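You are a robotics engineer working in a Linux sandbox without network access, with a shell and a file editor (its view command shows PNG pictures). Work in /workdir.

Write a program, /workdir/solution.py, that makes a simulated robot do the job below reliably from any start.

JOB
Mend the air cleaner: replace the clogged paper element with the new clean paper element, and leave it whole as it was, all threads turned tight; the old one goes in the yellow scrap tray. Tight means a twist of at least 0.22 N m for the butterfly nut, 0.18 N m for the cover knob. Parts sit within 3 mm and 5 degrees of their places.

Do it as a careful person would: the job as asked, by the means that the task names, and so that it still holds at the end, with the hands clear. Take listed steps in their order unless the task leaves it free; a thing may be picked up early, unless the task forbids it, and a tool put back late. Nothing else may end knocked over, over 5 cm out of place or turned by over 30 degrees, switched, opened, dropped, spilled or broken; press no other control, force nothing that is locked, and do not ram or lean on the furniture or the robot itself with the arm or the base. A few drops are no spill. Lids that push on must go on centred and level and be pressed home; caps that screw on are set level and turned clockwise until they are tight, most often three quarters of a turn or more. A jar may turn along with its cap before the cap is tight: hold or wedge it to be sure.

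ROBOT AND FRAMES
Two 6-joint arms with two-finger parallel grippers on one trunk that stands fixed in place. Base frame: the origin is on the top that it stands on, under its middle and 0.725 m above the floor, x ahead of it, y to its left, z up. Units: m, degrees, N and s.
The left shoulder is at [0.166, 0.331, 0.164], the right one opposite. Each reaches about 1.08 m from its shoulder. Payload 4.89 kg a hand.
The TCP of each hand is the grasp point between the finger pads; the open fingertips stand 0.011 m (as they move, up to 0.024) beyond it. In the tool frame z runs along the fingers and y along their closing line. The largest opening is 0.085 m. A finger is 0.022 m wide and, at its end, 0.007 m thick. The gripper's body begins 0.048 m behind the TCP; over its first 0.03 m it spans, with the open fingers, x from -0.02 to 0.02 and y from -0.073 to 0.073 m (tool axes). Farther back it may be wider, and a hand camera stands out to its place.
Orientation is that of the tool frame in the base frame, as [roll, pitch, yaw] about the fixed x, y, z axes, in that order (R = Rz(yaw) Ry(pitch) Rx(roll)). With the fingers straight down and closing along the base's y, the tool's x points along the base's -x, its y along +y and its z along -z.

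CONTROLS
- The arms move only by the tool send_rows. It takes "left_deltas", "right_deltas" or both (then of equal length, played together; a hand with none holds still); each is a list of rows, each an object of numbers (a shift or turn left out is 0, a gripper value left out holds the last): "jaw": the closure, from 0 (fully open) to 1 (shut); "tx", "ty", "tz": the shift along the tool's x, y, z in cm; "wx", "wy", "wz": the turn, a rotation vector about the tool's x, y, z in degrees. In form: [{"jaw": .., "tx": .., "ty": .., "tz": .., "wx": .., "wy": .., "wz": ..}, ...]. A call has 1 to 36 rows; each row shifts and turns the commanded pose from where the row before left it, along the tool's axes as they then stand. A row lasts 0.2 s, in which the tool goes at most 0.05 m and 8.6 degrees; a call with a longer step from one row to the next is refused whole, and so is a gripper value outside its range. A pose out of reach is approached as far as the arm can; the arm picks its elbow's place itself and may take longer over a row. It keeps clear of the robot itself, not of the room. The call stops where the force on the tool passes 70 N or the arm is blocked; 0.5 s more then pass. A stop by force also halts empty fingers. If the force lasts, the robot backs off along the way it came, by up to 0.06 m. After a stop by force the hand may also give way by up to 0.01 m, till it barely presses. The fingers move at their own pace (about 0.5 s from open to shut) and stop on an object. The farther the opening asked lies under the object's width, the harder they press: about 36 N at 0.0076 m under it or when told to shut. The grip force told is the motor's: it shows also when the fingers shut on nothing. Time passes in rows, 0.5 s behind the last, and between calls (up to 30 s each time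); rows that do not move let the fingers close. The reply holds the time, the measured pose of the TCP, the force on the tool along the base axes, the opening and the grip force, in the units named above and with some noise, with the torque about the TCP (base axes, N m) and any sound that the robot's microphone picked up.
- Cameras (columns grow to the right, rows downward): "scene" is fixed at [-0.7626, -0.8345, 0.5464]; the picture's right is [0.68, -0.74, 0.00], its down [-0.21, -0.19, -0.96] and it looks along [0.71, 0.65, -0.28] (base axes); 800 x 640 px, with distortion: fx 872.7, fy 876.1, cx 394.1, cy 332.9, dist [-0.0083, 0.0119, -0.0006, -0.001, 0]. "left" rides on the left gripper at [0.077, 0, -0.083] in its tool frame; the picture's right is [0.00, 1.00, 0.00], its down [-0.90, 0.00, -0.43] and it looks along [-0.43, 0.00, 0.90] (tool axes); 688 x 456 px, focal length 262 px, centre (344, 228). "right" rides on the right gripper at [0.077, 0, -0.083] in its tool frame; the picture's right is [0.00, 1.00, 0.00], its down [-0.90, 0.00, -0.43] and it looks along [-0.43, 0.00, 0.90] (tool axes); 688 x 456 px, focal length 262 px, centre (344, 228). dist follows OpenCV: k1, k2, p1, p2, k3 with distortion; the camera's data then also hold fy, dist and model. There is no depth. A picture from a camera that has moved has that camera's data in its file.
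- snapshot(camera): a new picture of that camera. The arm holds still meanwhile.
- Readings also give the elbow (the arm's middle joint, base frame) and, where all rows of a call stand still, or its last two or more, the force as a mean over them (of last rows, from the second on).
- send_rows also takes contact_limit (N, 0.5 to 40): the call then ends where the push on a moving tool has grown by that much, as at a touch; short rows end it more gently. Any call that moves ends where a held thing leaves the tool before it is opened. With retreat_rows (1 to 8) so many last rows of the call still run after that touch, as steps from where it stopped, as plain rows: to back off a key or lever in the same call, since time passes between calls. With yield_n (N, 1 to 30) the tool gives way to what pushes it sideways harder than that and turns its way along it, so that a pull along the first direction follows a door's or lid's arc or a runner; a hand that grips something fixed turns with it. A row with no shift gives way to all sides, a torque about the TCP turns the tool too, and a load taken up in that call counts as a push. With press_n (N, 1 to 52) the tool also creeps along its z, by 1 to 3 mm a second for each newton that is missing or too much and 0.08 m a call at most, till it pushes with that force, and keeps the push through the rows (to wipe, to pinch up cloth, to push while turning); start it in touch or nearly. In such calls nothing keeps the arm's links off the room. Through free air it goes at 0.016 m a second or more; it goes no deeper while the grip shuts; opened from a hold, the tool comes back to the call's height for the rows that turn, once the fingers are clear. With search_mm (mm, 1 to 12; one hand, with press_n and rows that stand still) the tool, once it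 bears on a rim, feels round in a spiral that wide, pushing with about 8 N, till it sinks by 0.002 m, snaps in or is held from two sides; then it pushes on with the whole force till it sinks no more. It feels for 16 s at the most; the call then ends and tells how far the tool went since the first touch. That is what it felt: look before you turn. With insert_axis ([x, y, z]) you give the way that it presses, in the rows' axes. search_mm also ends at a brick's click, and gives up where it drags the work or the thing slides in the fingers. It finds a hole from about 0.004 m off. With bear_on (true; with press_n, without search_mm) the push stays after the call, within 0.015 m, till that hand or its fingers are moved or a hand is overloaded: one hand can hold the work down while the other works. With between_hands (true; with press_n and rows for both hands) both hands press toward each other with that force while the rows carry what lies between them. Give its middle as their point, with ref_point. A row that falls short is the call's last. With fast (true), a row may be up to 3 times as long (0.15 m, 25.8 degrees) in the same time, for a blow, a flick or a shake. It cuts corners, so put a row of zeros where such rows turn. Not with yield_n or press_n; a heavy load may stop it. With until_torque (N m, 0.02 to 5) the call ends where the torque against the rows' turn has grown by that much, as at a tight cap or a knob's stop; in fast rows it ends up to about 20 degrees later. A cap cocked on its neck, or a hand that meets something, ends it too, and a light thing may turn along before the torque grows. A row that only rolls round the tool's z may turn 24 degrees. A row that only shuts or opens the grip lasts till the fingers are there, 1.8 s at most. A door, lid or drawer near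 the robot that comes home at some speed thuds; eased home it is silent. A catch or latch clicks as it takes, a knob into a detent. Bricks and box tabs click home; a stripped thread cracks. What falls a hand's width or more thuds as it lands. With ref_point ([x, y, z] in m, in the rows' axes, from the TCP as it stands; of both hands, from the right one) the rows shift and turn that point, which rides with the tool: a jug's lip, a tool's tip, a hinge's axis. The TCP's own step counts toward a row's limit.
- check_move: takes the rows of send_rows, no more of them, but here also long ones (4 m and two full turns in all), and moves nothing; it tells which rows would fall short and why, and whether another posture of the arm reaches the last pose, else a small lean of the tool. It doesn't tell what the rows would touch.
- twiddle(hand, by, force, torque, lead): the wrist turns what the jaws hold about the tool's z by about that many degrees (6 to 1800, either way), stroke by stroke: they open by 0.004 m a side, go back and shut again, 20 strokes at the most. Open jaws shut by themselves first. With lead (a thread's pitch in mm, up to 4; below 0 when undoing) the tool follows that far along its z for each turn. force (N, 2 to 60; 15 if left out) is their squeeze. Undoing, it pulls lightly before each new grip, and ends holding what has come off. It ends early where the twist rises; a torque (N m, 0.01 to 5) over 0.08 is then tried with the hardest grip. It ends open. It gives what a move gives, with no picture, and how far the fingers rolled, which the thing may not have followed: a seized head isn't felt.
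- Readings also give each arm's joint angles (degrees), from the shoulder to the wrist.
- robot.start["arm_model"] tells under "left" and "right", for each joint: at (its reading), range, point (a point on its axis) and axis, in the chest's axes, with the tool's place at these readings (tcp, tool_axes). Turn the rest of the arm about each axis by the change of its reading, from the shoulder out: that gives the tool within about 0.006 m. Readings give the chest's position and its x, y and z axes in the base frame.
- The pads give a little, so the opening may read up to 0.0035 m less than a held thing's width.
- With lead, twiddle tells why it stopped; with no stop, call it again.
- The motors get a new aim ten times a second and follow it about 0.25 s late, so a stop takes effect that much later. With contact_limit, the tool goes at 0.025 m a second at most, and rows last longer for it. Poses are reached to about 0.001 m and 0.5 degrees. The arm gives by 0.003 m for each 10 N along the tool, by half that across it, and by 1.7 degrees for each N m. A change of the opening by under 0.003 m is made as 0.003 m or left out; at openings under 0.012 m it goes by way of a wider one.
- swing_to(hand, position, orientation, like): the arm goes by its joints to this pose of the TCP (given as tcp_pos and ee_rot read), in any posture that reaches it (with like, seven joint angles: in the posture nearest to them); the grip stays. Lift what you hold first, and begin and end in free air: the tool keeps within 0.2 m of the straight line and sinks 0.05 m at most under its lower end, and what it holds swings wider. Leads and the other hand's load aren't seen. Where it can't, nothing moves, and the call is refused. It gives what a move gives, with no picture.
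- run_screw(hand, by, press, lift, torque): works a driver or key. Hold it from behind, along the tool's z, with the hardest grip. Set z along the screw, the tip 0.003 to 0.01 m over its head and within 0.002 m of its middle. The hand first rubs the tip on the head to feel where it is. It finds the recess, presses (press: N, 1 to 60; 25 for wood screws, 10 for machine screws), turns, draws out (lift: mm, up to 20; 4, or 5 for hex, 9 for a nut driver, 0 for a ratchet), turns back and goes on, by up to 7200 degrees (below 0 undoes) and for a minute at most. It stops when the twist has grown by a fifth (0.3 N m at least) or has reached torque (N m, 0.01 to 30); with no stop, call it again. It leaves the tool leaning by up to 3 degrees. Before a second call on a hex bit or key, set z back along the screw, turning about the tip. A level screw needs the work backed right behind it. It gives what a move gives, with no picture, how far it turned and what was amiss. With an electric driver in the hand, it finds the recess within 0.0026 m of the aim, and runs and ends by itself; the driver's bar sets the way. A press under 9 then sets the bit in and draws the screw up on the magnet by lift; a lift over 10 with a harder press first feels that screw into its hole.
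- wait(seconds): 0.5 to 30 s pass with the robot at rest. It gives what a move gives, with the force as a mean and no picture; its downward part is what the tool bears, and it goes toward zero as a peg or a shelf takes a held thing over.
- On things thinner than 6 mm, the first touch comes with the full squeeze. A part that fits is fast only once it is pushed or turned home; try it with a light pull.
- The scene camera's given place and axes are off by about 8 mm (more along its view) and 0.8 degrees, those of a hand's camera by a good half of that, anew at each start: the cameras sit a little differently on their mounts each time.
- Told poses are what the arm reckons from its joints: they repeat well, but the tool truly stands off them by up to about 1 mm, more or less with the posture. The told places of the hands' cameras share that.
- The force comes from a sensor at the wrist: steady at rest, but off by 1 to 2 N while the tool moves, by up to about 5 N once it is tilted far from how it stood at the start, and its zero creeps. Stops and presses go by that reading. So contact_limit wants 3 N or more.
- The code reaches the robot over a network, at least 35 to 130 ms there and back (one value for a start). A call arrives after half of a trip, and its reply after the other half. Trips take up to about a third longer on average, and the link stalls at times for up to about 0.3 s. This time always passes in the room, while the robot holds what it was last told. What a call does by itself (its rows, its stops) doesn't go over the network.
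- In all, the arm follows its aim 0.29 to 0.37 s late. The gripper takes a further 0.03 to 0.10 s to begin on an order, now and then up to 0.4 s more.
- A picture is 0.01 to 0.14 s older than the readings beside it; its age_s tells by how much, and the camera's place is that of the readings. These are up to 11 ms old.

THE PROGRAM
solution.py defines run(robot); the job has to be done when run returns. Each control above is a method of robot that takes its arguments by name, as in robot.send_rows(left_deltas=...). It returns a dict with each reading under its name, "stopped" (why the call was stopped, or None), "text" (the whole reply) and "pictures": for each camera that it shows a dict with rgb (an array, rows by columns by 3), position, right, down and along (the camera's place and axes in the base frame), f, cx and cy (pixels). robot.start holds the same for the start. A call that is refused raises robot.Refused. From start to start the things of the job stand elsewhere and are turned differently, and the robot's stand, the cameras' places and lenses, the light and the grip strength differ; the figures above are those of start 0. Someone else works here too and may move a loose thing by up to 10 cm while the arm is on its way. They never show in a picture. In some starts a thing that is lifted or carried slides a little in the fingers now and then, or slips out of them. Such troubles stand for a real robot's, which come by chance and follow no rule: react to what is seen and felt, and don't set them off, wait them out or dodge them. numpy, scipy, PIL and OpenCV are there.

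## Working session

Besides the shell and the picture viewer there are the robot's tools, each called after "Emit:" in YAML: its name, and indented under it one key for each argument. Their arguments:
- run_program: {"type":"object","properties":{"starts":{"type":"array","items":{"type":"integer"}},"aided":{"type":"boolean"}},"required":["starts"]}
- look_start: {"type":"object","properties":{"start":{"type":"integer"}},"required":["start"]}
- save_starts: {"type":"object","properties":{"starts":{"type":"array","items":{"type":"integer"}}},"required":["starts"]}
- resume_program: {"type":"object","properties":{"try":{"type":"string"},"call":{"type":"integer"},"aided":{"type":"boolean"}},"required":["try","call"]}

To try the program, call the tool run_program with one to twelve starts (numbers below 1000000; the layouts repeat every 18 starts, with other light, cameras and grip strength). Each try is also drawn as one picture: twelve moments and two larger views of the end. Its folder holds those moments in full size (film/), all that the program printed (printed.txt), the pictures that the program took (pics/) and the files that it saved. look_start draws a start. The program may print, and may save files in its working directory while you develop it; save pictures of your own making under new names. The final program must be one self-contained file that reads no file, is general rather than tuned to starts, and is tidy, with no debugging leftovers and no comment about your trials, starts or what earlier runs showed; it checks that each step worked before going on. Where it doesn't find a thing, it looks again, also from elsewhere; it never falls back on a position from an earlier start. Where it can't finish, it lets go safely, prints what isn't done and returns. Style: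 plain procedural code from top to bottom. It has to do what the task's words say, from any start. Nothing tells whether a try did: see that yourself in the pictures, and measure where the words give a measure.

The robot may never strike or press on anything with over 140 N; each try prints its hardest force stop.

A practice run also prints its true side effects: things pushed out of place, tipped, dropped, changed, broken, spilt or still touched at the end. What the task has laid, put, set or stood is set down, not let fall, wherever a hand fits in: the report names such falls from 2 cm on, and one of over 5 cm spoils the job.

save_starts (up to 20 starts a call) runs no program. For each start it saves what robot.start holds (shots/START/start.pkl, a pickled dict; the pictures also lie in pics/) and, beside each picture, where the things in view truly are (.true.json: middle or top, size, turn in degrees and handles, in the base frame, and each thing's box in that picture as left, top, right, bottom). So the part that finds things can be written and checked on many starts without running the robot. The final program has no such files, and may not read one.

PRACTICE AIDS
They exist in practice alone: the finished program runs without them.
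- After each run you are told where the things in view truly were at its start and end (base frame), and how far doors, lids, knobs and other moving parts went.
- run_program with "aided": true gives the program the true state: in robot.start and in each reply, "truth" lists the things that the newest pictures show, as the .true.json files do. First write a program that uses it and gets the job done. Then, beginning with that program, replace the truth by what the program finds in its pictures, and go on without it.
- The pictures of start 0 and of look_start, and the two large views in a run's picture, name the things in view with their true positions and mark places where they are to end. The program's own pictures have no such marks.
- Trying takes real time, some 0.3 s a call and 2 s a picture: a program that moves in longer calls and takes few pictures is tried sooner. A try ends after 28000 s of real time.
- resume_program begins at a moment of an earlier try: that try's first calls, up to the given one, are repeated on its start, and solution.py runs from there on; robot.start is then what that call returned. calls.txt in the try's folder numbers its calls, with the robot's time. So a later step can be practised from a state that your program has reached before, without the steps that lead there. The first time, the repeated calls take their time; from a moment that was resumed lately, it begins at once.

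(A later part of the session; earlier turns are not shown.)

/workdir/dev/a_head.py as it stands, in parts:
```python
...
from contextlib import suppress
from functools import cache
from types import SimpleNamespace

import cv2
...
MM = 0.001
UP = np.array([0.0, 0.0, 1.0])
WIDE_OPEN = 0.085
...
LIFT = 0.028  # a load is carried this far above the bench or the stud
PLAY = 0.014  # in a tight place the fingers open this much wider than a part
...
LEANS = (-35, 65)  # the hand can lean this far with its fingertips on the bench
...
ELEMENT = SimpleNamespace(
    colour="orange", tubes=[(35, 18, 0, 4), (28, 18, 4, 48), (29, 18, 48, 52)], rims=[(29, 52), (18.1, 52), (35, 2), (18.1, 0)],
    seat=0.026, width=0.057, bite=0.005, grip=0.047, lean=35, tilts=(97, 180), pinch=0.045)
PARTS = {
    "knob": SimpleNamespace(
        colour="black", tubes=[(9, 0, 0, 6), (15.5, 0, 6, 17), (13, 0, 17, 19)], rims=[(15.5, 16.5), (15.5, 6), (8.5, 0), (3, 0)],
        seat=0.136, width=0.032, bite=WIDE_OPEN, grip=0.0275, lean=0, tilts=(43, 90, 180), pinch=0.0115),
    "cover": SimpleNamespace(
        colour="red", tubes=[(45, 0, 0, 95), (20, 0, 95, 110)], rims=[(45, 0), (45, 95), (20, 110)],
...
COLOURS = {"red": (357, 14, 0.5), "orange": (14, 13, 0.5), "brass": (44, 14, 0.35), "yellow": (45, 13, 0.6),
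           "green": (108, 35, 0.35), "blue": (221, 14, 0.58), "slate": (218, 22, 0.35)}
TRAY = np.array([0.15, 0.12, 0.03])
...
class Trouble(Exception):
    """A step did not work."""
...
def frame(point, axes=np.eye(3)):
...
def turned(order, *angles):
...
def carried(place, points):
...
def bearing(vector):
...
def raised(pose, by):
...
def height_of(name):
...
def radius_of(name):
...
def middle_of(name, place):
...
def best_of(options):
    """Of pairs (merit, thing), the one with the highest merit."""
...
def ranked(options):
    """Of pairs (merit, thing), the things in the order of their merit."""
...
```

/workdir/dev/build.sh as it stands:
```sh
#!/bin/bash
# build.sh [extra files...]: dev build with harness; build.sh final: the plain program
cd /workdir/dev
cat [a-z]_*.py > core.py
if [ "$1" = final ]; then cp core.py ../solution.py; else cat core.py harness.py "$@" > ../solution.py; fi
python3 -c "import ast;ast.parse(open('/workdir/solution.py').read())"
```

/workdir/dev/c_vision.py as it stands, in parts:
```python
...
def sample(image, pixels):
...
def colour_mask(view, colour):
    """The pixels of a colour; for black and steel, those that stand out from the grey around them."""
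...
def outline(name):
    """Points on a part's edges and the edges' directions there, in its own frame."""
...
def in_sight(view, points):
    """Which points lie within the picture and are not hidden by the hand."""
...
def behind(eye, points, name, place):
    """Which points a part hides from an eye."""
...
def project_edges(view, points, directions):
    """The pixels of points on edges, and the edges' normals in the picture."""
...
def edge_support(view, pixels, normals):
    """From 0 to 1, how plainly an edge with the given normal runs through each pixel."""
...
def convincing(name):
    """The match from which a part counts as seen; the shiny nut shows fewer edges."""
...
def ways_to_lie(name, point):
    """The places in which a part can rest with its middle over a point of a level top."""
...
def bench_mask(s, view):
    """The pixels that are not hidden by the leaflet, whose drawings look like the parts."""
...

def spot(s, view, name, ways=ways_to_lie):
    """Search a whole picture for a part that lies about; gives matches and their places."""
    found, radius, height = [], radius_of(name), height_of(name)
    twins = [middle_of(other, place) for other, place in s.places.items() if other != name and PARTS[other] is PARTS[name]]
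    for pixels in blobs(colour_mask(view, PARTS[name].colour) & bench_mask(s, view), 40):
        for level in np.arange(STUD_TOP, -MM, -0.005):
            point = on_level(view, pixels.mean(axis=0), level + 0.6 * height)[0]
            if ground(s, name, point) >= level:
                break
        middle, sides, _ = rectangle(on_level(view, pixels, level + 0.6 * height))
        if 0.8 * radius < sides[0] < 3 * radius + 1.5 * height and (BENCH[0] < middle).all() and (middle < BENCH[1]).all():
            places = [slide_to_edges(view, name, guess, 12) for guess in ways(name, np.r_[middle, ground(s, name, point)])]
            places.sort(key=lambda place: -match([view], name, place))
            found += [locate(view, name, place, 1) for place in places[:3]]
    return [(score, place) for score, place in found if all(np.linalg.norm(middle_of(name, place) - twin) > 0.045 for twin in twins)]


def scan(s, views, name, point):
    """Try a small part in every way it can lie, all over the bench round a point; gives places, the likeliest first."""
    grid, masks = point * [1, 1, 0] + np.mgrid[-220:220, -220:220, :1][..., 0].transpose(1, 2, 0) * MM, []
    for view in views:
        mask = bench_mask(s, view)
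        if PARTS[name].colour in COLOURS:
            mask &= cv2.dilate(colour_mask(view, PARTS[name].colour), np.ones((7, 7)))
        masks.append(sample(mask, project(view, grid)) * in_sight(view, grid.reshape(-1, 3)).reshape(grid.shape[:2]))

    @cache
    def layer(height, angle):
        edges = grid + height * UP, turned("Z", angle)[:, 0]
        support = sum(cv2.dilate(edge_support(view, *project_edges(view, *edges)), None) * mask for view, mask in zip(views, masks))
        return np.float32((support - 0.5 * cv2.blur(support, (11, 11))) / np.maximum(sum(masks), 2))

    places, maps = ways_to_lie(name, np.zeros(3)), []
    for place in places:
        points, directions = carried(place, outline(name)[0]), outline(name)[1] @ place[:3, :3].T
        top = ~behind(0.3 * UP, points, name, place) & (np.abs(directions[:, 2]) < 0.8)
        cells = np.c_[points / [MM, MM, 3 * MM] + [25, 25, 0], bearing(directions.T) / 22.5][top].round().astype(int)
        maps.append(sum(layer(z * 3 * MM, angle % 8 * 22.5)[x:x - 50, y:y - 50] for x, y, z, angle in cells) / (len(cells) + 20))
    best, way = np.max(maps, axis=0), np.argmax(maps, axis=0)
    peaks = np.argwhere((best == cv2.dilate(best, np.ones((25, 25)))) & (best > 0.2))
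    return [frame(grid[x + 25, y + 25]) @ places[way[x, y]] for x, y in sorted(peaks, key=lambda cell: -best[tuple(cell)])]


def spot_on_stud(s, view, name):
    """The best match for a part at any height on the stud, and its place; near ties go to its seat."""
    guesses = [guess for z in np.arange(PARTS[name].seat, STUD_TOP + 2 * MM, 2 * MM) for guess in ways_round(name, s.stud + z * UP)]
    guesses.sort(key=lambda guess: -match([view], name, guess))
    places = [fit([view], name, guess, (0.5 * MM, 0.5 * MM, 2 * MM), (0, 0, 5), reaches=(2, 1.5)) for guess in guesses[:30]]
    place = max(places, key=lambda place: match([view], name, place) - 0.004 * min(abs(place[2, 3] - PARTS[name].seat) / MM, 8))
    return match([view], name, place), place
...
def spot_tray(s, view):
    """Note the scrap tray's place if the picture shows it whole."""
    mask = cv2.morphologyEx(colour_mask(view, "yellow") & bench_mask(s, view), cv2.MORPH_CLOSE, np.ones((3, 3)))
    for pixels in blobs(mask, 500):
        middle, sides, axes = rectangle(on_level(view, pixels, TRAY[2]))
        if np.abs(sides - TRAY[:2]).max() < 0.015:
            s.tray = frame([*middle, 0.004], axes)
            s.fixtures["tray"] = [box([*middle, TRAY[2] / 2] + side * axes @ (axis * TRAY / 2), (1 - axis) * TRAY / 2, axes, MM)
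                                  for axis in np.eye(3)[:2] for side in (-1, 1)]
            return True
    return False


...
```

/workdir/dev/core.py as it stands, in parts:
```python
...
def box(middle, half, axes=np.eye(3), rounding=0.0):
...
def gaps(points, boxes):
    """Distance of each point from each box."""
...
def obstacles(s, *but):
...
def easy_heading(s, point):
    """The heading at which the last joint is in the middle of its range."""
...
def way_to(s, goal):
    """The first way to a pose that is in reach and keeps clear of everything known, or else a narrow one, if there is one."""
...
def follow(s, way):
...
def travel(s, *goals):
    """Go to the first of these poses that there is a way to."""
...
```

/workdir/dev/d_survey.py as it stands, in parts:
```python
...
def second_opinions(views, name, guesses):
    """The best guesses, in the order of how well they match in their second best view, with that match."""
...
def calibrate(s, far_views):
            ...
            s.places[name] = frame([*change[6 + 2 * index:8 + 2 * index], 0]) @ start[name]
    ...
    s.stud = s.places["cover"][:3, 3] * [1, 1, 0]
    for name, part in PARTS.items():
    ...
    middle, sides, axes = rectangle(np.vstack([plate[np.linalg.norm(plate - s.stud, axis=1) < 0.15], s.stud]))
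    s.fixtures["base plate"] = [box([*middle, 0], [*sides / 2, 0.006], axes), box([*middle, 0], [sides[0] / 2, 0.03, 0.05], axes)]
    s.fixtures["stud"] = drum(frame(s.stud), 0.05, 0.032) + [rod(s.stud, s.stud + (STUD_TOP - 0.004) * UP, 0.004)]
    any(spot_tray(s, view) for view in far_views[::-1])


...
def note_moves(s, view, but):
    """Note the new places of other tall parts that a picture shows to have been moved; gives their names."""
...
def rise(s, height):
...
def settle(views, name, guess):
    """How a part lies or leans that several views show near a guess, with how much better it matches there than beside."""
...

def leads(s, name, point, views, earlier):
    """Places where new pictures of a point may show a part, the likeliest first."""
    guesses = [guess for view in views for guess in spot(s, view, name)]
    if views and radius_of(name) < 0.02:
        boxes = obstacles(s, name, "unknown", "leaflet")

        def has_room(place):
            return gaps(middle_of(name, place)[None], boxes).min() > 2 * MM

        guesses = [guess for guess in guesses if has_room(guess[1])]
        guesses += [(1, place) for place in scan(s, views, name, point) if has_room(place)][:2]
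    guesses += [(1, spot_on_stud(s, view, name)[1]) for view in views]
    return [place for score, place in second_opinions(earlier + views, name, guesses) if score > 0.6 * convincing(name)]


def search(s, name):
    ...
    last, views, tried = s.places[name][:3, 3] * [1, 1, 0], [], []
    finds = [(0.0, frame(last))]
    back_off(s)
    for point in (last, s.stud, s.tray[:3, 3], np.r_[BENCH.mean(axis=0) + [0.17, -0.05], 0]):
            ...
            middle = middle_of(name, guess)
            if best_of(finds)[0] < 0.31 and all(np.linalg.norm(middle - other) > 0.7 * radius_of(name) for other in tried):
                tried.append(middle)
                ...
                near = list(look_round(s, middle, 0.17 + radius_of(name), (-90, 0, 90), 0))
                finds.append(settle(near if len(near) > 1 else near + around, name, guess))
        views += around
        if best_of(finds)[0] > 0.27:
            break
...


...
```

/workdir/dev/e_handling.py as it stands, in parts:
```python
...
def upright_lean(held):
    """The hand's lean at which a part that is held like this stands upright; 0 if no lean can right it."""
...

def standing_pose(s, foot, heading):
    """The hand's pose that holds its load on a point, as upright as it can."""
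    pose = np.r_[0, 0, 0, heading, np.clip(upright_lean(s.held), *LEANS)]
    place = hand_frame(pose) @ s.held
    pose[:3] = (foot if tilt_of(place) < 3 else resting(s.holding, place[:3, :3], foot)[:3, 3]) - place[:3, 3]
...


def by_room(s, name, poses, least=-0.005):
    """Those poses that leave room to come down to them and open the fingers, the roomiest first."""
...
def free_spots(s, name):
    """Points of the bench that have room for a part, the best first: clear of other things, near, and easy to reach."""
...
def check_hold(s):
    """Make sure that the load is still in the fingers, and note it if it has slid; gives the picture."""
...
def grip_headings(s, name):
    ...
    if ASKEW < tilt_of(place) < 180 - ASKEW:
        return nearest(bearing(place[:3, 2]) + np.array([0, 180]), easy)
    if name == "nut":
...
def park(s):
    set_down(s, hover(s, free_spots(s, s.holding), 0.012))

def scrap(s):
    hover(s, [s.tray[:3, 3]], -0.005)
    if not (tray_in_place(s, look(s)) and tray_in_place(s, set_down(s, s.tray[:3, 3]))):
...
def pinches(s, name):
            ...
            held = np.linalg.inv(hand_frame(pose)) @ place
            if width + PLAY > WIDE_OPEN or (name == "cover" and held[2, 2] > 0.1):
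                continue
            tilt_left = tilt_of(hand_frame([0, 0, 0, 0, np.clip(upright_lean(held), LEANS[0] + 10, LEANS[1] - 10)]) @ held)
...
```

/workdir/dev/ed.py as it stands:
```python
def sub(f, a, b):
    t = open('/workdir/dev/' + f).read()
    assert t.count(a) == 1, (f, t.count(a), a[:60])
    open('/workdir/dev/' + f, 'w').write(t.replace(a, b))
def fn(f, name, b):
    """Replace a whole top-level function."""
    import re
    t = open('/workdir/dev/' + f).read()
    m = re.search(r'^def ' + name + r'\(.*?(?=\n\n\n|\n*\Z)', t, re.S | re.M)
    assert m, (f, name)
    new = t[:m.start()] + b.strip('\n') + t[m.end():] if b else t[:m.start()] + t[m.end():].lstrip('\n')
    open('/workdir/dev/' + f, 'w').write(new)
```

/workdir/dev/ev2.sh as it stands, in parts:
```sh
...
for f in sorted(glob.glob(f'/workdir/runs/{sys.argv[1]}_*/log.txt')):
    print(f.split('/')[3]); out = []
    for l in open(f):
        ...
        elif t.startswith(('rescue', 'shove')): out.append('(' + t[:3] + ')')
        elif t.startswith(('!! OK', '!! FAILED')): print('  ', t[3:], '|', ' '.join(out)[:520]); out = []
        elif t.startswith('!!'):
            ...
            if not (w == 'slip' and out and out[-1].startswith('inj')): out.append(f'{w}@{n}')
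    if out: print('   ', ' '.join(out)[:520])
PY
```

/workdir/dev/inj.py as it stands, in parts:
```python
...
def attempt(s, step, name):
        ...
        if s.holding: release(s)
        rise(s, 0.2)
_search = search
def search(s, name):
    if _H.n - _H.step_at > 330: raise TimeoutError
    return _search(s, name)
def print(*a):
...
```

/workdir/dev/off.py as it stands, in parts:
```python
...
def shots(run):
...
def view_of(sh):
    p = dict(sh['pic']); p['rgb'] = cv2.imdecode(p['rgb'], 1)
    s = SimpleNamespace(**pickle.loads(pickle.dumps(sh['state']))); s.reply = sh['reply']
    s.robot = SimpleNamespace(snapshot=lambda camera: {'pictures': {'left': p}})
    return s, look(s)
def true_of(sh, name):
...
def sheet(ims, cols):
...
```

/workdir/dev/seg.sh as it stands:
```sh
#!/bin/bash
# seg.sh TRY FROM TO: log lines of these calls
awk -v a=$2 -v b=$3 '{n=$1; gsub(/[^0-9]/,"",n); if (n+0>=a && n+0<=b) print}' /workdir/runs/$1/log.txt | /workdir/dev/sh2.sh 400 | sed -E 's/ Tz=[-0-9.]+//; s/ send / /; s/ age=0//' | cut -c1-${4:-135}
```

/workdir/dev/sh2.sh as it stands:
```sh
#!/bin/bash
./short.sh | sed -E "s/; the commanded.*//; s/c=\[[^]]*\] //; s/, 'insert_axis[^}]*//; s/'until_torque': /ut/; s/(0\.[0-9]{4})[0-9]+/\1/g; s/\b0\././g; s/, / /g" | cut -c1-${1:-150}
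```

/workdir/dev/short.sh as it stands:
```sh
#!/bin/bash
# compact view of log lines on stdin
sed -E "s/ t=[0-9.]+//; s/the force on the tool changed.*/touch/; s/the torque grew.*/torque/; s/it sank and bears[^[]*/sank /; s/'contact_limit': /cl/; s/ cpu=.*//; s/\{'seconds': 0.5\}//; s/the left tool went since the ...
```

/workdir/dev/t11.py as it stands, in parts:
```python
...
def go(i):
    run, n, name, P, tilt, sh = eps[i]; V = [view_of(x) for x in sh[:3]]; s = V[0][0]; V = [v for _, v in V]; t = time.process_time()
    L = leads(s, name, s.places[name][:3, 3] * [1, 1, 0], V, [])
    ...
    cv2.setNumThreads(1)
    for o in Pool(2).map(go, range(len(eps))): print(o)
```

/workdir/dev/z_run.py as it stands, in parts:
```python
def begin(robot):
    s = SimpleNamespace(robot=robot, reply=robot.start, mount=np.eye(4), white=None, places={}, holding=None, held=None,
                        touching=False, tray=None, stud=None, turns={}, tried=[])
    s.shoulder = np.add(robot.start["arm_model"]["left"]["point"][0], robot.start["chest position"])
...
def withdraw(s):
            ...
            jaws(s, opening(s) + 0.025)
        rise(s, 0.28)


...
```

View /tmp/m.png

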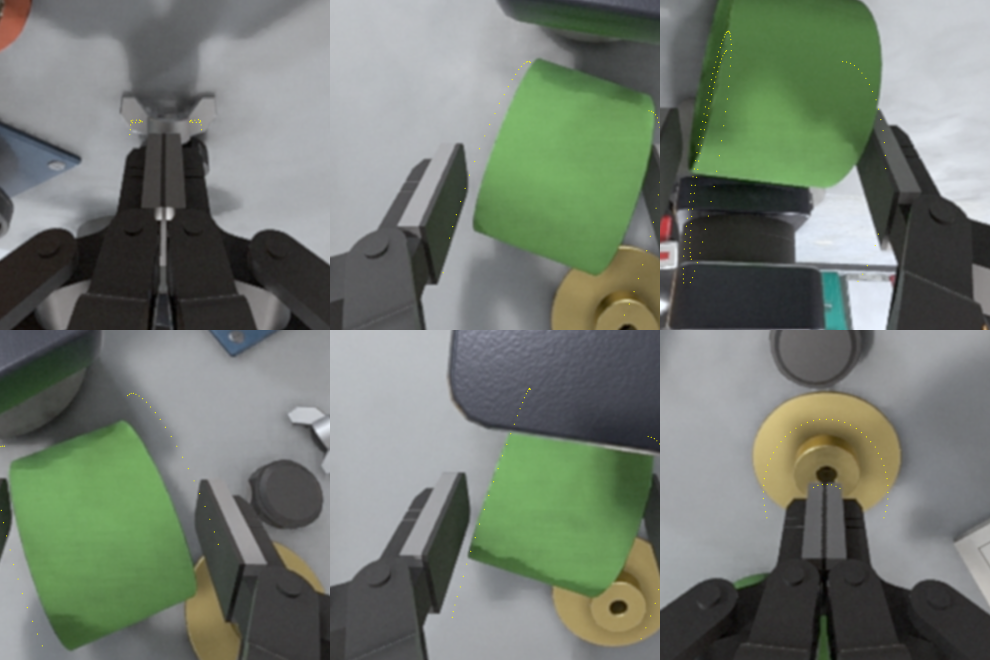

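```bash
cd /workdir/dev; python3 - <<'EOF'
from ed import *
fn('c_vision.py', 'ground', '''
def floor_heights(s, points):
    """The height of the bench, the tray's floor or the cleaner's base plate under each point."""
    return 0.0045 * np.any([gaps(points * [1, 1, 0], [floor])[:, 0] < 0 for floor in s.floors.values()], axis=0)


def ground(s, name, point):
    """The height of whatever else is known to stand at a point of the bench."""
    heights = [floor_heights(s, point[None]).max()]
    for other, place in s.places.items():
        radius = np.linalg.norm(point[:2] - place[:2, 3]) / MM
        heights += [place[2, 3] + high * MM for outer, inner, _, high in PARTS[other].tubes if other != name and inner <= radius < outer]
    if s.stud is not None and np.linalg.norm(point[:2] - s.stud[:2]) < radius_of("cover"):
        heights.append(ELEMENT.seat)
    return max(heights)
''')
fn('c_vision.py', 'scan', '''
def scan(s, views, name, point):
    """Try a part in every way it can lie, all over the bench round a point; gives places, the likeliest first."""
    cell = np.ceil(np.hypot(radius_of(name), height_of(name) / 2) / 0.024) * MM
    points, masks = point * [1, 1, 0] + np.mgrid[-220:220, -220:220, :1].reshape(3, -1).T * cell, []
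    points[:, 2] = floor_heights(s, points)
    grid = points.reshape(440, 440, 3)
    for view in views:
        mask = bench_mask(s, view)
        if PARTS[name].colour in COLOURS:
            mask &= cv2.dilate(colour_mask(view, PARTS[name].colour), np.ones((7, 7)))
        masks.append((mask, in_sight(view, points + height_of(name) / 2 * UP).reshape(440, 440)))

    @cache
    def layer(height, angle):
        support, count = 0, 0
        for view, (mask, shown) in zip(views, masks):
            pixels, normals = project_edges(view, grid + height * UP, turned("Z", angle)[:, 0])
            support += cv2.dilate(edge_support(view, pixels, normals), None) * sample(mask, pixels) * shown
            count += shown
        return np.float32((support - 0.5 * cv2.blur(support, (11, 11))) / np.maximum(count, 2))

    places, maps = ways_to_lie(name, np.zeros(3)), []
    for place in places:
        edges, directions = carried(place, outline(name)[0]), outline(name)[1] @ place[:3, :3].T
        top = ~behind(0.3 * UP, edges, name, place) & (np.abs(directions[:, 2]) < 0.8)
        cells = np.c_[edges / cell / [1, 1, 3] + [25, 25, 0], bearing(directions.T) / 22.5][top].round().astype(int)
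        maps.append(sum(layer(z * 3 * cell, angle % 8 * 22.5)[x:x - 50, y:y - 50] for x, y, z, angle in cells) / (len(cells) + 20))
    best, way = np.max(maps, axis=0), np.argmax(maps, axis=0)
    peaks = np.argwhere((best == cv2.dilate(best, np.ones((25, 25)))) & (best > 0.2))
    return ranked((best[x, y], frame(grid[x + 25, y + 25]) @ places[way[x, y]]) for x, y in peaks)
''')
sub('c_vision.py', '''            s.tray = frame([*middle, 0.004], axes)
''', '''            s.tray, s.floors["tray"] = frame([*middle, 0.004], axes), box([*middle, 0], TRAY / 2, axes)
''')
sub('d_survey.py', '''    s.fixtures["base plate"] = [box([*middle, 0], [*sides / 2, 0.006], axes), box([*middle, 0], [sides[0] / 2, 0.03, 0.05], axes)]
''', '''    s.floors["base plate"] = box([*middle, 0], [*sides / 2, 0.006], axes)
    s.fixtures["base plate"] = [s.floors["base plate"], box([*middle, 0], [sides[0] / 2, 0.03, 0.05], axes)]
''')
sub('f_job.py', 'turns={}, tried=[])', 'floors={}, turns={}, tried=[])') if 'turns={}, tried=[])' in open('f_job.py').read() else sub('z_run.py', 'turns={}, tried=[])', 'floors={}, turns={}, tried=[])')
fn('d_survey.py', 'leads', '''
def leads(s, name, point, views, earlier):
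    """Places where new pictures of a point may show a part, the likeliest first."""
    def has_room(place):
        return gaps(middle_of(name, place)[None] + 5 * MM * UP, boxes).min() > 0 or radius_of(name) > 0.02

    boxes = obstacles(s, name, "unknown", "leaflet")
    guesses = [guess for view in views for guess in spot(s, view, name) if has_room(guess[1])]
    if views:
        guesses += [(1, place) for place in scan(s, views, name, point) if has_room(place) and not is_twin(s, name, place)][:3]
    guesses += [(1, spot_on_stud(s, view, name)[1]) for view in views]
    return [place for score, place in second_opinions(earlier + views, name, guesses) if score > 0.6 * convincing(name)]
''')
sub('c_vision.py', '''    twins = [middle_of(other, place) for other, place in s.places.items() if other != name and PARTS[other] is PARTS[name]]
''', '')
sub('c_vision.py', '''if all(np.linalg.norm(middle_of(name, place) - twin) > 0.045 for twin in twins)]''', '''if not is_twin(s, name, place)]''')
sub('c_vision.py', '''def spot(s, view''', '''def is_twin(s, name, place):
    """Whether another part that looks the same is known to be at this place."""
    return any(np.linalg.norm(middle_of(name, place) - middle_of(name, there)) < 0.045
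               for other, there in s.places.items() if other != name and PARTS[other] is PARTS[name])


def spot(s, view''')
sub('d_survey.py', '''                finds.append(settle(near if len(near) > 1 else near + around, name, guess))
''', '''                score, place = settle(near if len(near) > 1 else near + around, name, guess)
                finds.append((0 if is_twin(s, name, place) else score, place))
''')
sub('e_handling.py', '''def standing_pose(s, foot, heading):
    """The hand's pose that holds its load on a point, as upright as it can."""
    pose = np.r_[0, 0, 0, heading, np.clip(upright_lean(s.held), *LEANS)]
''', '''def needs_other_grip(s):
    """Whether the load is best put down as it lies, to be taken anew by a hand that can then lean farther."""
    lean = np.clip(upright_lean(s.held), *LEANS)
    return abs(upright_lean(s.held) - lean) > 45 and abs(lean - s.pose[4]) < 85


def standing_pose(s, foot, heading):
    """The hand's pose that holds its load on a point, as upright as it can."""
    pose = np.r_[0, 0, 0, heading, s.pose[4] if needs_other_grip(s) else np.clip(upright_lean(s.held), *LEANS)]
''')
fn('e_handling.py', 'hover', '''
def hover(s, spots):
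    """Bring the load over the first of these points where the hand has ample room, or else just enough; gives that point."""
    emptied, next_lean = SimpleNamespace(**{**vars(s), "holding": None}), LEANS[int(upright_lean(s.held) < 0)]
    for least, foot in product((0.012, -0.005), spots):
        poses = [standing_pose(s, foot, easy_heading(s, foot) + angle) for angle in range(-120, 121, 40)]
        if needs_other_grip(s):
            poses = [pose for pose in poses if by_room(emptied, s.holding, [np.r_[pose[:4], next_lean]], least)]
        ways = (way_to(s, raised(pose, LIFT)) for pose in by_room(s, s.holding, poses, least)[:4])
        if way := next(filter(None, ways), None):
            follow(s, way)
            if moved := note_moves(s, check_hold(s), s.holding):
                raise Trouble(f"the {moved[0]} has been moved")
            return foot
    raise Trouble(f"there is no room to put the {s.holding} down")
''')
sub('e_handling.py', 'hover(s, free_spots(s, s.holding), 0.012)', 'hover(s, free_spots(s, s.holding))')
sub('e_handling.py', 'hover(s, [s.tray[:3, 3]], -0.005)', 'hover(s, [s.tray[:3, 3]])')
sub('a_head.py', 'from functools import cache\n', 'from functools import cache\nfrom itertools import product\n')
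sub('e_handling.py', 'bearing(place[:3, 2]) + np.array([0, 180])', 'bearing(place[:3, 2]) + np.arange(0, 360, 90)')
sub('e_handling.py', '''            if width + PLAY > WIDE_OPEN or (name == "cover" and held[2, 2] > 0.1):
''', '''            slantwise = height_of(name) > 0.04 and 0.1 < abs(held[1, 2]) < 0.99 * np.hypot(*place[:2, 2]) + 0.009
            if slantwise or width + PLAY > WIDE_OPEN or (name == "cover" and held[2, 2] > 0.1):
''')
sub('off.py', "s.reply = sh['reply']\n", "s.reply = sh['reply']\n    if not hasattr(s, 'floors'): s.floors = {'p': s.fixtures['base plate'][0], 't': box(s.tray[:3, 3], TRAY / 2, s.tray[:3, :3])} if 'base plate' in s.fixtures else {}\n")
EOF
./build.sh; python3 eps.py; sed -i 's/for x in sh\[:3\]\]; s = V/for x in [x for x in sh if not x["state"]["holding"]][:3]]; s = V/; s/for o in Pool(2).map(go, range(len(eps))): print(o)/R = Pool(2).map(go, range(len(eps)), 1); print(len(R), "episodes"); [print(o) for o in R if "rank [0]" not in o or " 0.[012]" in o or " 0.1" in o or " 0.2" in o or " 0.0" in o]/' t11.py; OMP_NUM_THREADS=1 timeout 570 python3 t11.py
```

```text
Counter({('knob', 0): 15, ('lid', 0): 13, ('seal', 0): 13, ('nut', 132): 10, ('cover', 0): 7, ('nut', 0): 7, ('foam', 0): 6, ('old element', 0): 6, ('knob', 180): 5, ('knob', 90): 5, ('seal', 90): 4, ('cover', 90): 4, ('lid', 180): 4, ('foam', 90): 3, ('nut', 90): 2, ('seal', 180): 2, ('knob', 35): 1, ('seal', 16): 1, ('cover', 86): 1, ('knob', 121): 1, ('lid', 20): 1, ('cover', 149): 1, ('new element', 97): 1, ('foam', 180): 1, ('knob', 161): 1, ('lid', 172): 1, ('old element', 97): 1, ('new element', 0): 1})
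```

```bash
cd /workdir/dev; sed -i 's/^if len(sys.argv) > 1: eps = .*/eps = [e for i, e in enumerate(eps) if (e[2] in sys.argv[1:] if sys.argv[1:] else (e[4] not in (0, 132, 180) or i % 4 == 0 or e[0] == "029_start13"))]/' t11.py; OMP_NUM_THREADS=1 OPENBLAS_NUM_THREADS=1 timeout 570 python3 t11.py
```

```text
57 episodes
022_3 334 nut t0 z0.009: rank [2] of 23 27s settle3 0.35 t2 err 4.6
022_3 393 seal t90 z0.011: rank [] of 0 4s
028_2 407 nut t90 z0.008: rank [2] of 19 25s settle3 0.24 t94 err 3.6
029_13 374 nut t132 z0.007: rank [3] of 28 27s settle3 0.38 t133 err 3.3
029_16 675 nut t132 z0.007: rank [1] of 16 33s settle3 0.38 t133 err 3.4
030_13 369 nut t132 z0.007: rank [9] of 21 29s settle3 0.29 t132 err 4.4
030_13 924 new element t97 z0.032: rank [0] of 16 8s settle3 0.21 t99 err 1.2
030_13 1327 foam t90 z0.036: rank [0] of 10 6s settle3 0.27 t90 err 2.0
030_13 1356 foam t90 z0.036: rank [0] of 10 6s settle3 0.26 t90 err 1.9
030_13 1565 foam t90 z0.035: rank [0] of 10 6s settle3 0.26 t90 err 0.5
030_2 132 knob t161 z0.013: rank [4] of 11 11s settle3 0.33 t17 err 3.3
030_2 502 seal t90 z0.011: rank [0] of 7 4s settle3 0.29 t90 err 0.7
030_2 1537 knob t90 z0.020: rank [1] of 4 10s settle3 0.16 t86 err 5.3
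```

```bash
cd /workdir/dev; python3 - <<'EOF'
from ed import *
sub('d_survey.py', '''    finds = [(0.0, frame(last))]
''', '''    finds, enough = [(0.0, frame(last))], 0.27 if radius_of(name) < 0.02 else 0.2
''')
sub('d_survey.py', 'best_of(finds)[0] < 0.31 and', 'best_of(finds)[0] < enough + 0.04 and')
sub('d_survey.py', 'best_of(finds)[0] > 0.27:', 'best_of(finds)[0] > enough:')
sub('d_survey.py', '''                finds.append((0 if is_twin(s, name, place) else score, place))
''', '''                if score < enough and any(np.linalg.norm(pose[:2] - middle[:2]) < 0.025 for pose in s.tried):
                    score = min(score, 0.15)  # a doubtful find at which a grip has failed comes last
                finds.append((0 if is_twin(s, name, place) else score, place))
''')
EOF
./build.sh
```

```text
(no output)
```

Emit:
run_program:
  starts: [36,37,38,39,40,41,43,44,46,49,50,52]

```text
start 36: the program ran to its end; ended at 1158 s after 656 calls; force stops 0; side effects: none; picture: runs/031_start36/film.png
truly, at the start (base frame, m): clean paper element middle [0.191, 0.065, 0.026], turned 109.0 degrees; cleaner cover middle [0.02, 0.12, 0.081], turned -90.0 degrees; cover knob middle [0.02, 0.12, 0.146], turned -90.0 degrees; air cleaner leaflet middle [0.371, 0.224, 0.133], turned -91.0 degrees
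truly, at the end (base frame, m): cleaner cover middle [0.02, 0.12, 0.081], turned -94.0 degrees; clogged paper element middle [0.181, -0.168, 0.03], turned -76.0 degrees; air scrap top [0.181, -0.168, 0.004], turned 24.0 degrees; yellow scrap tray middle [0.181, -0.168, 0.015], turned 24.0 degrees
Trouble: the cover is not where it should be
The air cleaner is mended.

start 37: the program ran to its end; ended at 1218 s after 674 calls; force stops 0; side effects: none; picture: runs/031_start37/film.png
truly, at the start (base frame, m): clean paper element middle [0.185, 0.173, 0.026], turned 133.0 degrees; cleaner cover middle [0.02, 0.12, 0.081], turned -90.0 degrees; cover knob middle [0.02, 0.12, 0.146], turned -90.0 degrees; air cleaner leaflet middle [0.399, 0.197, 0.133], turned -100.0 degrees
truly, at the end (base frame, m): cleaner cover middle [0.02, 0.121, 0.081], turned -86.0 degrees; cover knob middle [0.02, 0.12, 0.146], turned -106.0 degrees; clogged paper element middle [0.17, -0.271, 0.03], turned -45.0 degrees; air scrap top [0.17, -0.27, 0.004], turned -90.0 degrees; yellow scrap tray middle [0.17, -0.27, 0.015], turned -90.0 degrees
Trouble: the seal is no longer in the fingers
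The air cleaner is mended.

start 38: the program ran to its end; ended at 1148 s after 634 calls; force stops 0; side effects: none; picture: runs/031_start38/film.png
truly, at the start (base frame, m): clean paper element middle [0.118, -0.015, 0.026], turned 137.0 degrees; cleaner cover middle [0.07, 0.12, 0.081], turned -90.0 degrees; cover knob middle [0.07, 0.12, 0.146], turned -90.0 degrees; air scrap top [0.22, -0.27, 0.004], turned -90.0 degrees; air cleaner leaflet middle [0.426, 0.207, 0.133], turned -88.0 degrees
truly, at the end (base frame, m): cleaner cover middle [0.069, 0.12, 0.081], turned -90.0 degrees; cover knob middle [0.07, 0.12, 0.146], turned 167.0 degrees; clogged paper element middle [0.221, -0.269, 0.03], turned -55.0 degrees; air scrap top [0.22, -0.27, 0.004], turned -90.0 degrees; yellow scrap tray middle [0.22, -0.27, 0.015], turned -90.0 degrees
The air cleaner is mended.

start 39: the program ran to its end; ended at 1102 s after 633 calls; force stops 0; side effects: none; picture: runs/031_start39/film.png
truly, at the start (base frame, m): clean paper element middle [0.274, -0.058, 0.026], turned -104.0 degrees; cleaner cover middle [0.02, 0.12, 0.081], turned -90.0 degrees; cover knob middle [0.02, 0.12, 0.146], turned -90.0 degrees; air scrap top [0.17, -0.27, 0.004], turned -90.0 degrees
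truly, at the end (base frame, m): cleaner cover middle [0.02, 0.12, 0.081], turned -89.0 degrees; cover knob middle [0.02, 0.12, 0.146], turned -121.0 degrees; clogged paper element middle [0.172, -0.27, 0.03], turned -48.0 degrees; yellow scrap tray middle [0.17, -0.27, 0.015], turned -90.0 degrees
The air cleaner is mended.

start 40: the program ran to its end; ended at 1350 s after 727 calls; force stops 0; side effects: none; picture: runs/031_start40/film.png
truly, at the start (base frame, m): clean paper element middle [0.139, 0.001, 0.026], turned 58.0 degrees; cleaner cover middle [0.02, 0.12, 0.081], turned -90.0 degrees; cover knob middle [0.02, 0.12, 0.146], turned -90.0 degrees; air scrap top [0.196, -0.179, 0.004], turned -146.0 degrees; air cleaner leaflet middle [0.38, 0.252, 0.133], turned -101.0 degrees; yellow scrap tray middle [0.196, -0.179, 0.015], turned -146.0 degrees
truly, at the end (base frame, m): cleaner cover middle [0.02, 0.119, 0.081], turned -70.0 degrees; cover knob middle [0.02, 0.12, 0.146], turned -26.0 degrees; clogged paper element middle [0.199, -0.18, 0.03], turned -83.0 degrees; air scrap top [0.198, -0.181, 0.004], turned -146.0 degrees; yellow scrap tray middle [0.198, -0.181, 0.015], turned -146.0 degrees
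Trouble: the cover is no longer in the fingers
Trouble: the knob is no longer in the fingers
The air cleaner is mended.

start 41: the program ran to its end; ended at 1197 s after 635 calls; force stops 0; side effects: none; picture: runs/031_start41/film.png
truly, at the start (base frame, m): clean paper element middle [0.152, 0.108, 0.026], turned 61.0 degrees; cleaner cover middle [0.02, 0.12, 0.081], turned -90.0 degrees; cover knob middle [0.02, 0.12, 0.146], turned -90.0 degrees; air scrap top [0.232, -0.165, 0.004], turned -92.0 degrees; air cleaner leaflet middle [0.372, 0.238, 0.133], turned -88.0 degrees
truly, at the end (base frame, m): cleaner cover middle [0.02, 0.119, 0.081], turned -90.0 degrees; cover knob middle [0.02, 0.12, 0.146], turned -61.0 degrees; clogged paper element middle [0.233, -0.164, 0.03], turned -32.0 degrees; air scrap top [0.232, -0.165, 0.004], turned -92.0 degrees; yellow scrap tray middle [0.232, -0.165, 0.015], turned -92.0 degrees
The air cleaner is mended.

start 43: the program ran to its end; ended at 1180 s after 633 calls; force stops 0; side effects: none; picture: runs/031_start43/film.png
truly, at the start (base frame, m): clean paper element middle [0.102, -0.09, 0.026], turned 180.0 degrees; cleaner cover middle [0.02, 0.12, 0.081], turned -90.0 degrees; cover knob middle [0.02, 0.12, 0.146], turned -90.0 degrees; air scrap top [0.17, -0.27, 0.004], turned -90.0 degrees; air cleaner leaflet middle [0.238, 0.238, 0.133], turned -93.0 degrees
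truly, at the end (base frame, m): cleaner cover middle [0.02, 0.12, 0.081], turned -89.0 degrees; cover knob middle [0.02, 0.12, 0.146], turned -83.0 degrees; clogged paper element middle [0.17, -0.271, 0.03], turned -50.0 degrees; yellow scrap tray middle [0.17, -0.27, 0.015], turned -90.0 degrees
The air cleaner is mended.

start 44: the program ran to its end; ended at 1269 s after 697 calls; force stops 0; side effects: none; picture: runs/031_start44/film.png
truly, at the start (base frame, m): clean paper element middle [0.237, -0.055, 0.026], turned -171.0 degrees; cleaner cover middle [0.07, 0.12, 0.081], turned -90.0 degrees; cover knob middle [0.07, 0.12, 0.146], turned -90.0 degrees; air scrap top [0.22, -0.27, 0.004], turned -90.0 degrees; air cleaner leaflet middle [0.412, 0.273, 0.133], turned -94.0 degrees
truly, at the end (base frame, m): cleaner cover middle [0.07, 0.121, 0.081], turned -90.0 degrees; clogged paper element middle [0.22, -0.27, 0.03], turned -54.0 degrees; air scrap top [0.22, -0.27, 0.004], turned -90.0 degrees; yellow scrap tray middle [0.22, -0.27, 0.015], turned -90.0 degrees
Trouble: the knob binds before it is down
The air cleaner is mended.

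start 46: the program ran to its end; ended at 1211 s after 663 calls; force stops 0; side effects: none; picture: runs/031_start46/film.png
truly, at the start (base frame, m): clean paper element middle [0.142, -0.021, 0.026], turned 52.0 degrees; cleaner cover middle [0.07, 0.12, 0.081], turned -90.0 degrees; cover knob middle [0.07, 0.12, 0.146], turned -90.0 degrees; air scrap top [0.22, -0.27, 0.004], turned -90.0 degrees; air cleaner leaflet middle [0.45, 0.226, 0.133], turned -82.0 degrees
truly, at the end (base frame, m): cleaner cover middle [0.07, 0.121, 0.081], turned -97.0 degrees; cover knob middle [0.07, 0.12, 0.146], turned 164.0 degrees; clogged paper element middle [0.22, -0.27, 0.03], turned -54.0 degrees; air scrap top [0.22, -0.27, 0.004], turned -90.0 degrees; yellow scrap tray middle [0.22, -0.27, 0.015], turned -90.0 degrees
Trouble: the fingers did not close on the cover
The air cleaner is mended.

start 49: the program ran to its end; ended at 1130 s after 637 calls; force stops 1, the hardest at 70 N; side effects: none; picture: runs/031_start49/film.png
truly, at the start (base frame, m): clean paper element middle [0.122, 0.213, 0.026], turned 164.0 degrees; cleaner cover middle [0.02, 0.17, 0.081], turned -90.0 degrees; cover knob middle [0.02, 0.17, 0.146], turned -90.0 degrees; air scrap top [0.17, -0.22, 0.004], turned -90.0 degrees; air cleaner leaflet middle [0.399, 0.225, 0.133], turned -103.0 degrees
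truly, at the end (base frame, m): cleaner cover middle [0.021, 0.17, 0.081], turned -89.0 degrees; cover knob middle [0.02, 0.17, 0.146], turned -113.0 degrees; clogged paper element middle [0.172, -0.22, 0.03], turned -51.0 degrees; air scrap top [0.17, -0.22, 0.004], turned -90.0 degrees; yellow scrap tray middle [0.17, -0.22, 0.015], turned -90.0 degrees
The air cleaner is mended.

start 50: the program ran to its end; ended at 1155 s after 632 calls; force stops 0; side effects: none; picture: runs/031_start50/film.png
truly, at the start (base frame, m): clean paper element middle [0.222, -0.125, 0.026], turned -71.0 degrees; cleaner cover middle [0.02, 0.12, 0.081], turned -90.0 degrees; cover knob middle [0.02, 0.12, 0.146], turned -90.0 degrees; air scrap top [0.17, -0.27, 0.004], turned -90.0 degrees; air cleaner leaflet middle [0.244, 0.225, 0.133], turned -92.0 degrees
truly, at the end (base frame, m): cleaner cover middle [0.02, 0.12, 0.081], turned -89.0 degrees; cover knob middle [0.02, 0.12, 0.146], turned -109.0 degrees; clogged paper element middle [0.17, -0.272, 0.03], turned -48.0 degrees; yellow scrap tray middle [0.17, -0.27, 0.015], turned -90.0 degrees
The air cleaner is mended.

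start 52: the program ran to its end; ended at 1174 s after 658 calls; force stops 0; side effects: none; picture: runs/031_start52/film.png
truly, at the start (base frame, m): clean paper element middle [0.128, 0.15, 0.026], turned -6.0 degrees; cleaner cover middle [0.02, 0.12, 0.081], turned -90.0 degrees; cover knob middle [0.02, 0.12, 0.146], turned -90.0 degrees
truly, at the end (base frame, m): cleaner cover middle [0.02, 0.121, 0.081], turned -89.0 degrees; cover knob middle [0.02, 0.12, 0.146], turned -123.0 degrees; clogged paper element middle [0.171, -0.271, 0.03], turned -51.0 degrees; yellow scrap tray middle [0.17, -0.27, 0.015], turned -90.0 degrees
Trouble: the new element is not where it should be
The air cleaner is mended.
```

```bash
cd /workdir/dev; python3 rep.py 031 6 | cut -c1-140; ls ../runs/031_start44 ../runs/031_start44/film | tr '\n' ' '; grep -n 'at 70' ../runs/031_start49/log.txt | cut -c1-200; python3 - <<'EOF'
import cv2, glob, numpy as np
ims=[]
for k in (36,44):
    f = sorted(glob.glob(f'/workdir/runs/031_start{k}/film/*.png') + glob.glob(f'/workdir/runs/031_start{k}/film/*.jpg'))[-1]; print(f)
    im = cv2.imread(f); ims.append(cv2.resize(im, (560, int(560*im.shape[0]/im.shape[1]))))
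cv2.imwrite('/tmp/m.png', np.hstack(ims))
EOF
```

```text
031_start36 last: [652] >> throw_out old element
    [524] !! find cover: Trouble('the cover is not where it should be')
031_start37 last: [670] >> throw_out old element
    [413] !! check_hold None: Trouble('the seal is no longer in the fingers')
031_start38 last: [630] >> throw_out old element
031_start39 last: [629] >> throw_out old element
031_start40 last: [723] >> throw_out old element
    .534 ['heard: thud']
    [535] !! check_hold None: Trouble('the cover is no longer in the fingers')
    [618] !! check_hold None: Trouble('the knob is no longer in the fingers')
031_start41 last: [631] >> throw_out old element
031_start43 last: [629] >> throw_out old element
031_start44 last: [693] >> throw_out old element
    [562] !! screw_down None: Trouble('the knob binds before it is down')
031_start46 last: [659] >> throw_out old element
    [530] !! put_on cover: Trouble('the fingers did not close on the cover')
031_start49 last: [633] >> throw_out old element
    .637 ['left hand out of reach, approached as far as the arm can: row 9 (row 9: the arm would meet the other arm; short by 0.011 m and 0
031_start50 last: [628] >> throw_out old element
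031_start52 last: [654] >> throw_out old element
    [349] !! find new element: Trouble('the new element is not where it should be')
../runs/031_start44: calls.txt film film.png log.txt pics printed.txt shots.pkl solution.py states.pkl  ../runs/031_start44/film: 00_0s.png 01_45s.png 02_95s.png 03_134s.png 04_187s.png 05_297s.png 06_410s.png 07_644s.png 08_752s.png 09_884s.png 10_1104s.png 11_1269s.png 383:    .399 t=651.9 send {'press_n': 8, 'search_mm': 3, 'insert_axis': [-0.003490651415223732, 0.0017453177327606496, 0.9999923845803573]} p=[0.0198, 0.1698, 0.1042] y=113.3 F=[-0.7, 0.1, 4.6] Tz=0.0
/workdir/runs/031_start36/film/11_1158s.png
/workdir/runs/031_start44/film/11_1269s.png
```

View /tmp/m.png

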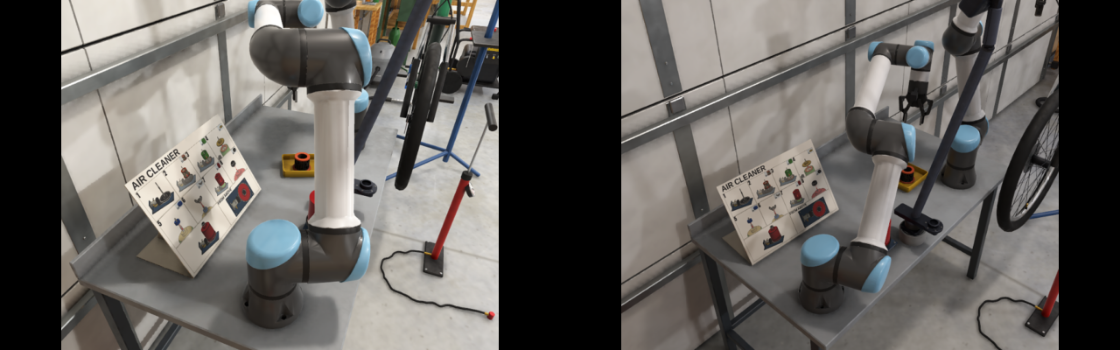

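```bash
cd /workdir/dev; ./seg.sh 031_start44 553 563 150; grep -E 'STOP.*torque|sits_at knob|unscrew' ../runs/031_start44/log.txt | ./sh2.sh 130 | tail -12; grep -E 'STOP.*torque|sits_at knob' ../runs/031_start36/log.txt | ./sh2.sh 130 | tail -4;  ./seg.sh 031_start49 395 403 170; ./seg.sh 031_start46 527 530 130; cat > /tmp/a.py <<'EOF'
import sys; sys.path.insert(0,'/workdir/dev')
from off import *
ims=[]
for k in (36,44):
    for sh in shots(f'031_start{k}')[-2:-1]:
        s,v=view_of(sh); ims.append(cv2.resize(np.uint8(np.clip(v.rgb,0,1)**.7*255),(516,342)))
sheet(ims,2)
EOF
python3 /tmp/a.py
```

```text
[553] check_hold knob -> .6564 tilt=.0 yaw=-137 held=[-.5 .2 27. ]
 .555 p=[.0698 .1191 .2] y=-161.8 F=[1.0 -.8 -.7] o=.0312 g=30.7 
[556] check_hold knob -> .6324 tilt=.3 yaw=-81 held=[-.5 .2 27. ]
 .557 p=[.0699 .1191 .1799] y=-161.9 F=[.3 -.5 .0] o=.0312 g=30.8 
 .558 {cl7} p=[.0699 .1197 .1719] y=-161.9 F=[.5 .7 -1.1] o=.0312 g=30.4 STOP touch
 .559 {'press_n': 8 'search_mm': 3} p=[.0669 .1191 .1648] y=-165.9 F=[15.5 -11.6 -3.7] o=.0304 g=30.9 [': [-.0031 -.0007 -.0028]']
[559] lower_onto_stud knob -> tilt=.0 yaw=-85 held=[-.5 .2 27. ]
 .560 p=[.0669 .1191 .1648] y=-165.9 F=[14.8 -10.6 1.7] o=.0304 g=31.2 
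 .561 spin {ut0.14} p=[.0688 .1231 .1645] y=107.3 F=[1.4 -.2 1.0] o=.0304 g=30.5 STOP torque
 .562 jaw .0554 p=[.0688 .1231 .1645] y=107.5 F=[-.1 -.8 -.2] o=.0552 g=.0 
[562] !! screw_down None: Trouble('the knob binds before it is down')
 .563 p=[.0685 .1234 .2598] y=107.5 F=[.3 -.9 -.8] o=.0552 g=.0 
[126] unscrew knob -> tilt=.1 yaw=-1 held=[ .1 -.5 27.6]
[262] unscrew nut -> tilt=1.1 yaw=172 held=[-1.3 1.2 26.7]
 .511 spin {ut0.14} p=[.0702 .1196 .1263] y=146.0 F=[.8 -.7 -.1] Tz=-.15 o=.0156 g=31.4 STOP torque
 .515 spin {ut0.45} p=[.0698 .1197 .1262] y=67.4 F=[-1.9 3.4 7.6] Tz=.1 o=.0161 g=30.6 STOP torque
 .519 spin {ut0.32} p=[.0699 .1196 .1263] y=62.9 F=[-1.3 1.1 2.1] Tz=.07 o=.0161 g=30.7 STOP torque
 .561 spin {ut0.14} p=[.0688 .1231 .1645] y=107.3 F=[1.4 -.2 1.0] Tz=-.03 o=.0304 g=30.5 STOP torque
[585] sits_at knob -> .0041 tilt=.0 yaw=0
[593] unscrew knob -> tilt=.4 yaw=-180 held=[ . 1. 27.9]
 .675 spin {ut0.14} p=[.0695 .1197 .1636] y=27.7 F=[.8 -1.7 -.3] Tz=-.14 o=.0304 g=30.9 STOP torque
 .679 spin {ut0.26} p=[.0699 .1201 .1631] y=22.4 F=[.1 -2.3 .0] Tz=-.15 o=.0304 g=30.5 STOP torque
 .688 spin {ut0.4499} p=[.0698 .1199 .1627] y=179.0 F=[-.3 .3 -.3] Tz=-.36 o=.0308 g=31.0 STOP torque
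[693] sits_at knob -> -.0004 tilt=.0 yaw=-0
 .639 spin {ut0.14} p=[.0197 .1198 .1633] y=177.6 F=[2.3 -1.2 .9] Tz=-.13 o=.0304 g=37.9 STOP torque
 .643 spin {ut0.4599} p=[.0197 .12 .1631] y=155.9 F=[.8 -1.8 .8] Tz=-.3 o=.0304 g=38.2 STOP torque
 .647 spin {ut0.64} p=[.0198 .1201 .1643] y=143.6 F=[1.8 1.4 1.4] Tz=-.11 o=.0304 g=37.6 STOP torque
[652] sits_at knob -> .0004 tilt=.0 yaw=0
 .395 p=[.0213 .1705 .2013] y=113.3 F=[-.3 -.6 -.2] o=.0272 g=32.3 
[396] check_hold lid -> .6524 tilt=.2 yaw=-80 held=[ .1 -.2 28.6]
 .397 p=[.0212 .1703 .1818] y=113.3 F=[-.7 -.4 .3] o=.0272 g=32.5 
 .398 {cl7} p=[.0208 .1705 .1392] y=113.3 F=[-.6 -.2 .3] o=.0272 g=32.9 STOP touch
 .399 {'press_n': 8 'search_mm': 3} p=[.0198 .1698 .1042] y=113.3 F=[-.7 .1 4.6] o=.0272 g=33.2 STOP the force on the tool passed its limit at 70 N (the readings [': [-.0
[399] lower_onto_stud lid -> tilt=.1 yaw=-80 held=[ .1 -.2 28.6]
 .400 jaw .0522 p=[.0197 .17 .1043] y=113.3 F=[-.3 -.6 .5] o=.0524 g=.0 
 .401 p=[.0194 .1701 .164] y=113.3 F=[-.8 -.1 .2] o=.0524 g=.1 
 .403 p=[.0218 .1703 .1954] y=113.3 F=[-1.0 -.2 -.2] o=.0524 g=.0 
[527] find cover -> tilt=.0 yaw=9
 .528 p=[.2802 -.0799 .1799] y=127.8 F=[.2 -.2 .6] o=.0653 g=.0 
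 .529 {cl6} p=[.2796 -.0802 .1196] y=127.8 F=[.3 .0 .5] o=.0653 g=.0 
 .530 jaw .0000 p=[.2795 -.0802 .1197] y=127.8 F=[.3 -.3 .6] o=.0 g=24.3 
[530] !! put_on cover: Trouble('the fingers did not close on the cover')
```

View /tmp/m.png

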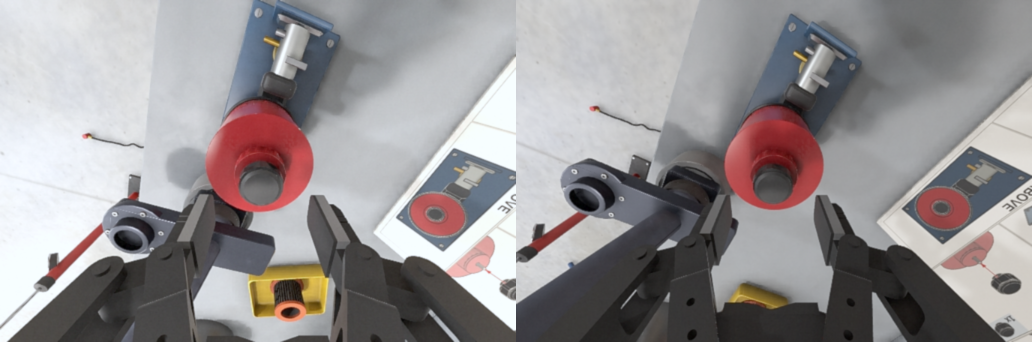

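```bash
cd /workdir/dev; python3 - <<'EOF'
from ed import *
sub('z_run.py', '''        rise(s, 0.28)
''', '''        rise(s, 0.2)
        if s.stud is not None:
            travel(s, np.r_[s.stud + 0.28 * UP, easy_heading(s, s.stud), 0])
''')
sub('ev2.sh', '''print('  ', t[3:], '|', ' '.join(out)[:520]); out = []''', '''
            if 'FAILED' in t or sum('@' in o for o in out) > 3 or any('STOP' in o for o in out): print('  ', t[3:], '|', ' '.join(out)[:330])
            ok += 'OK' in t and bool(out); out = []''')
sub('ev2.sh', "print(f.split('/')[3]); out = []", "print(f.split('/')[3]); out = []; ok = 0")
sub('ev2.sh', "    if out: print('   ', ' '.join(out)[:520])", "    print('   recovered', ok, ' '.join(out)[:400])")
EOF
./build.sh inj.py
```

```text
(no output)
```

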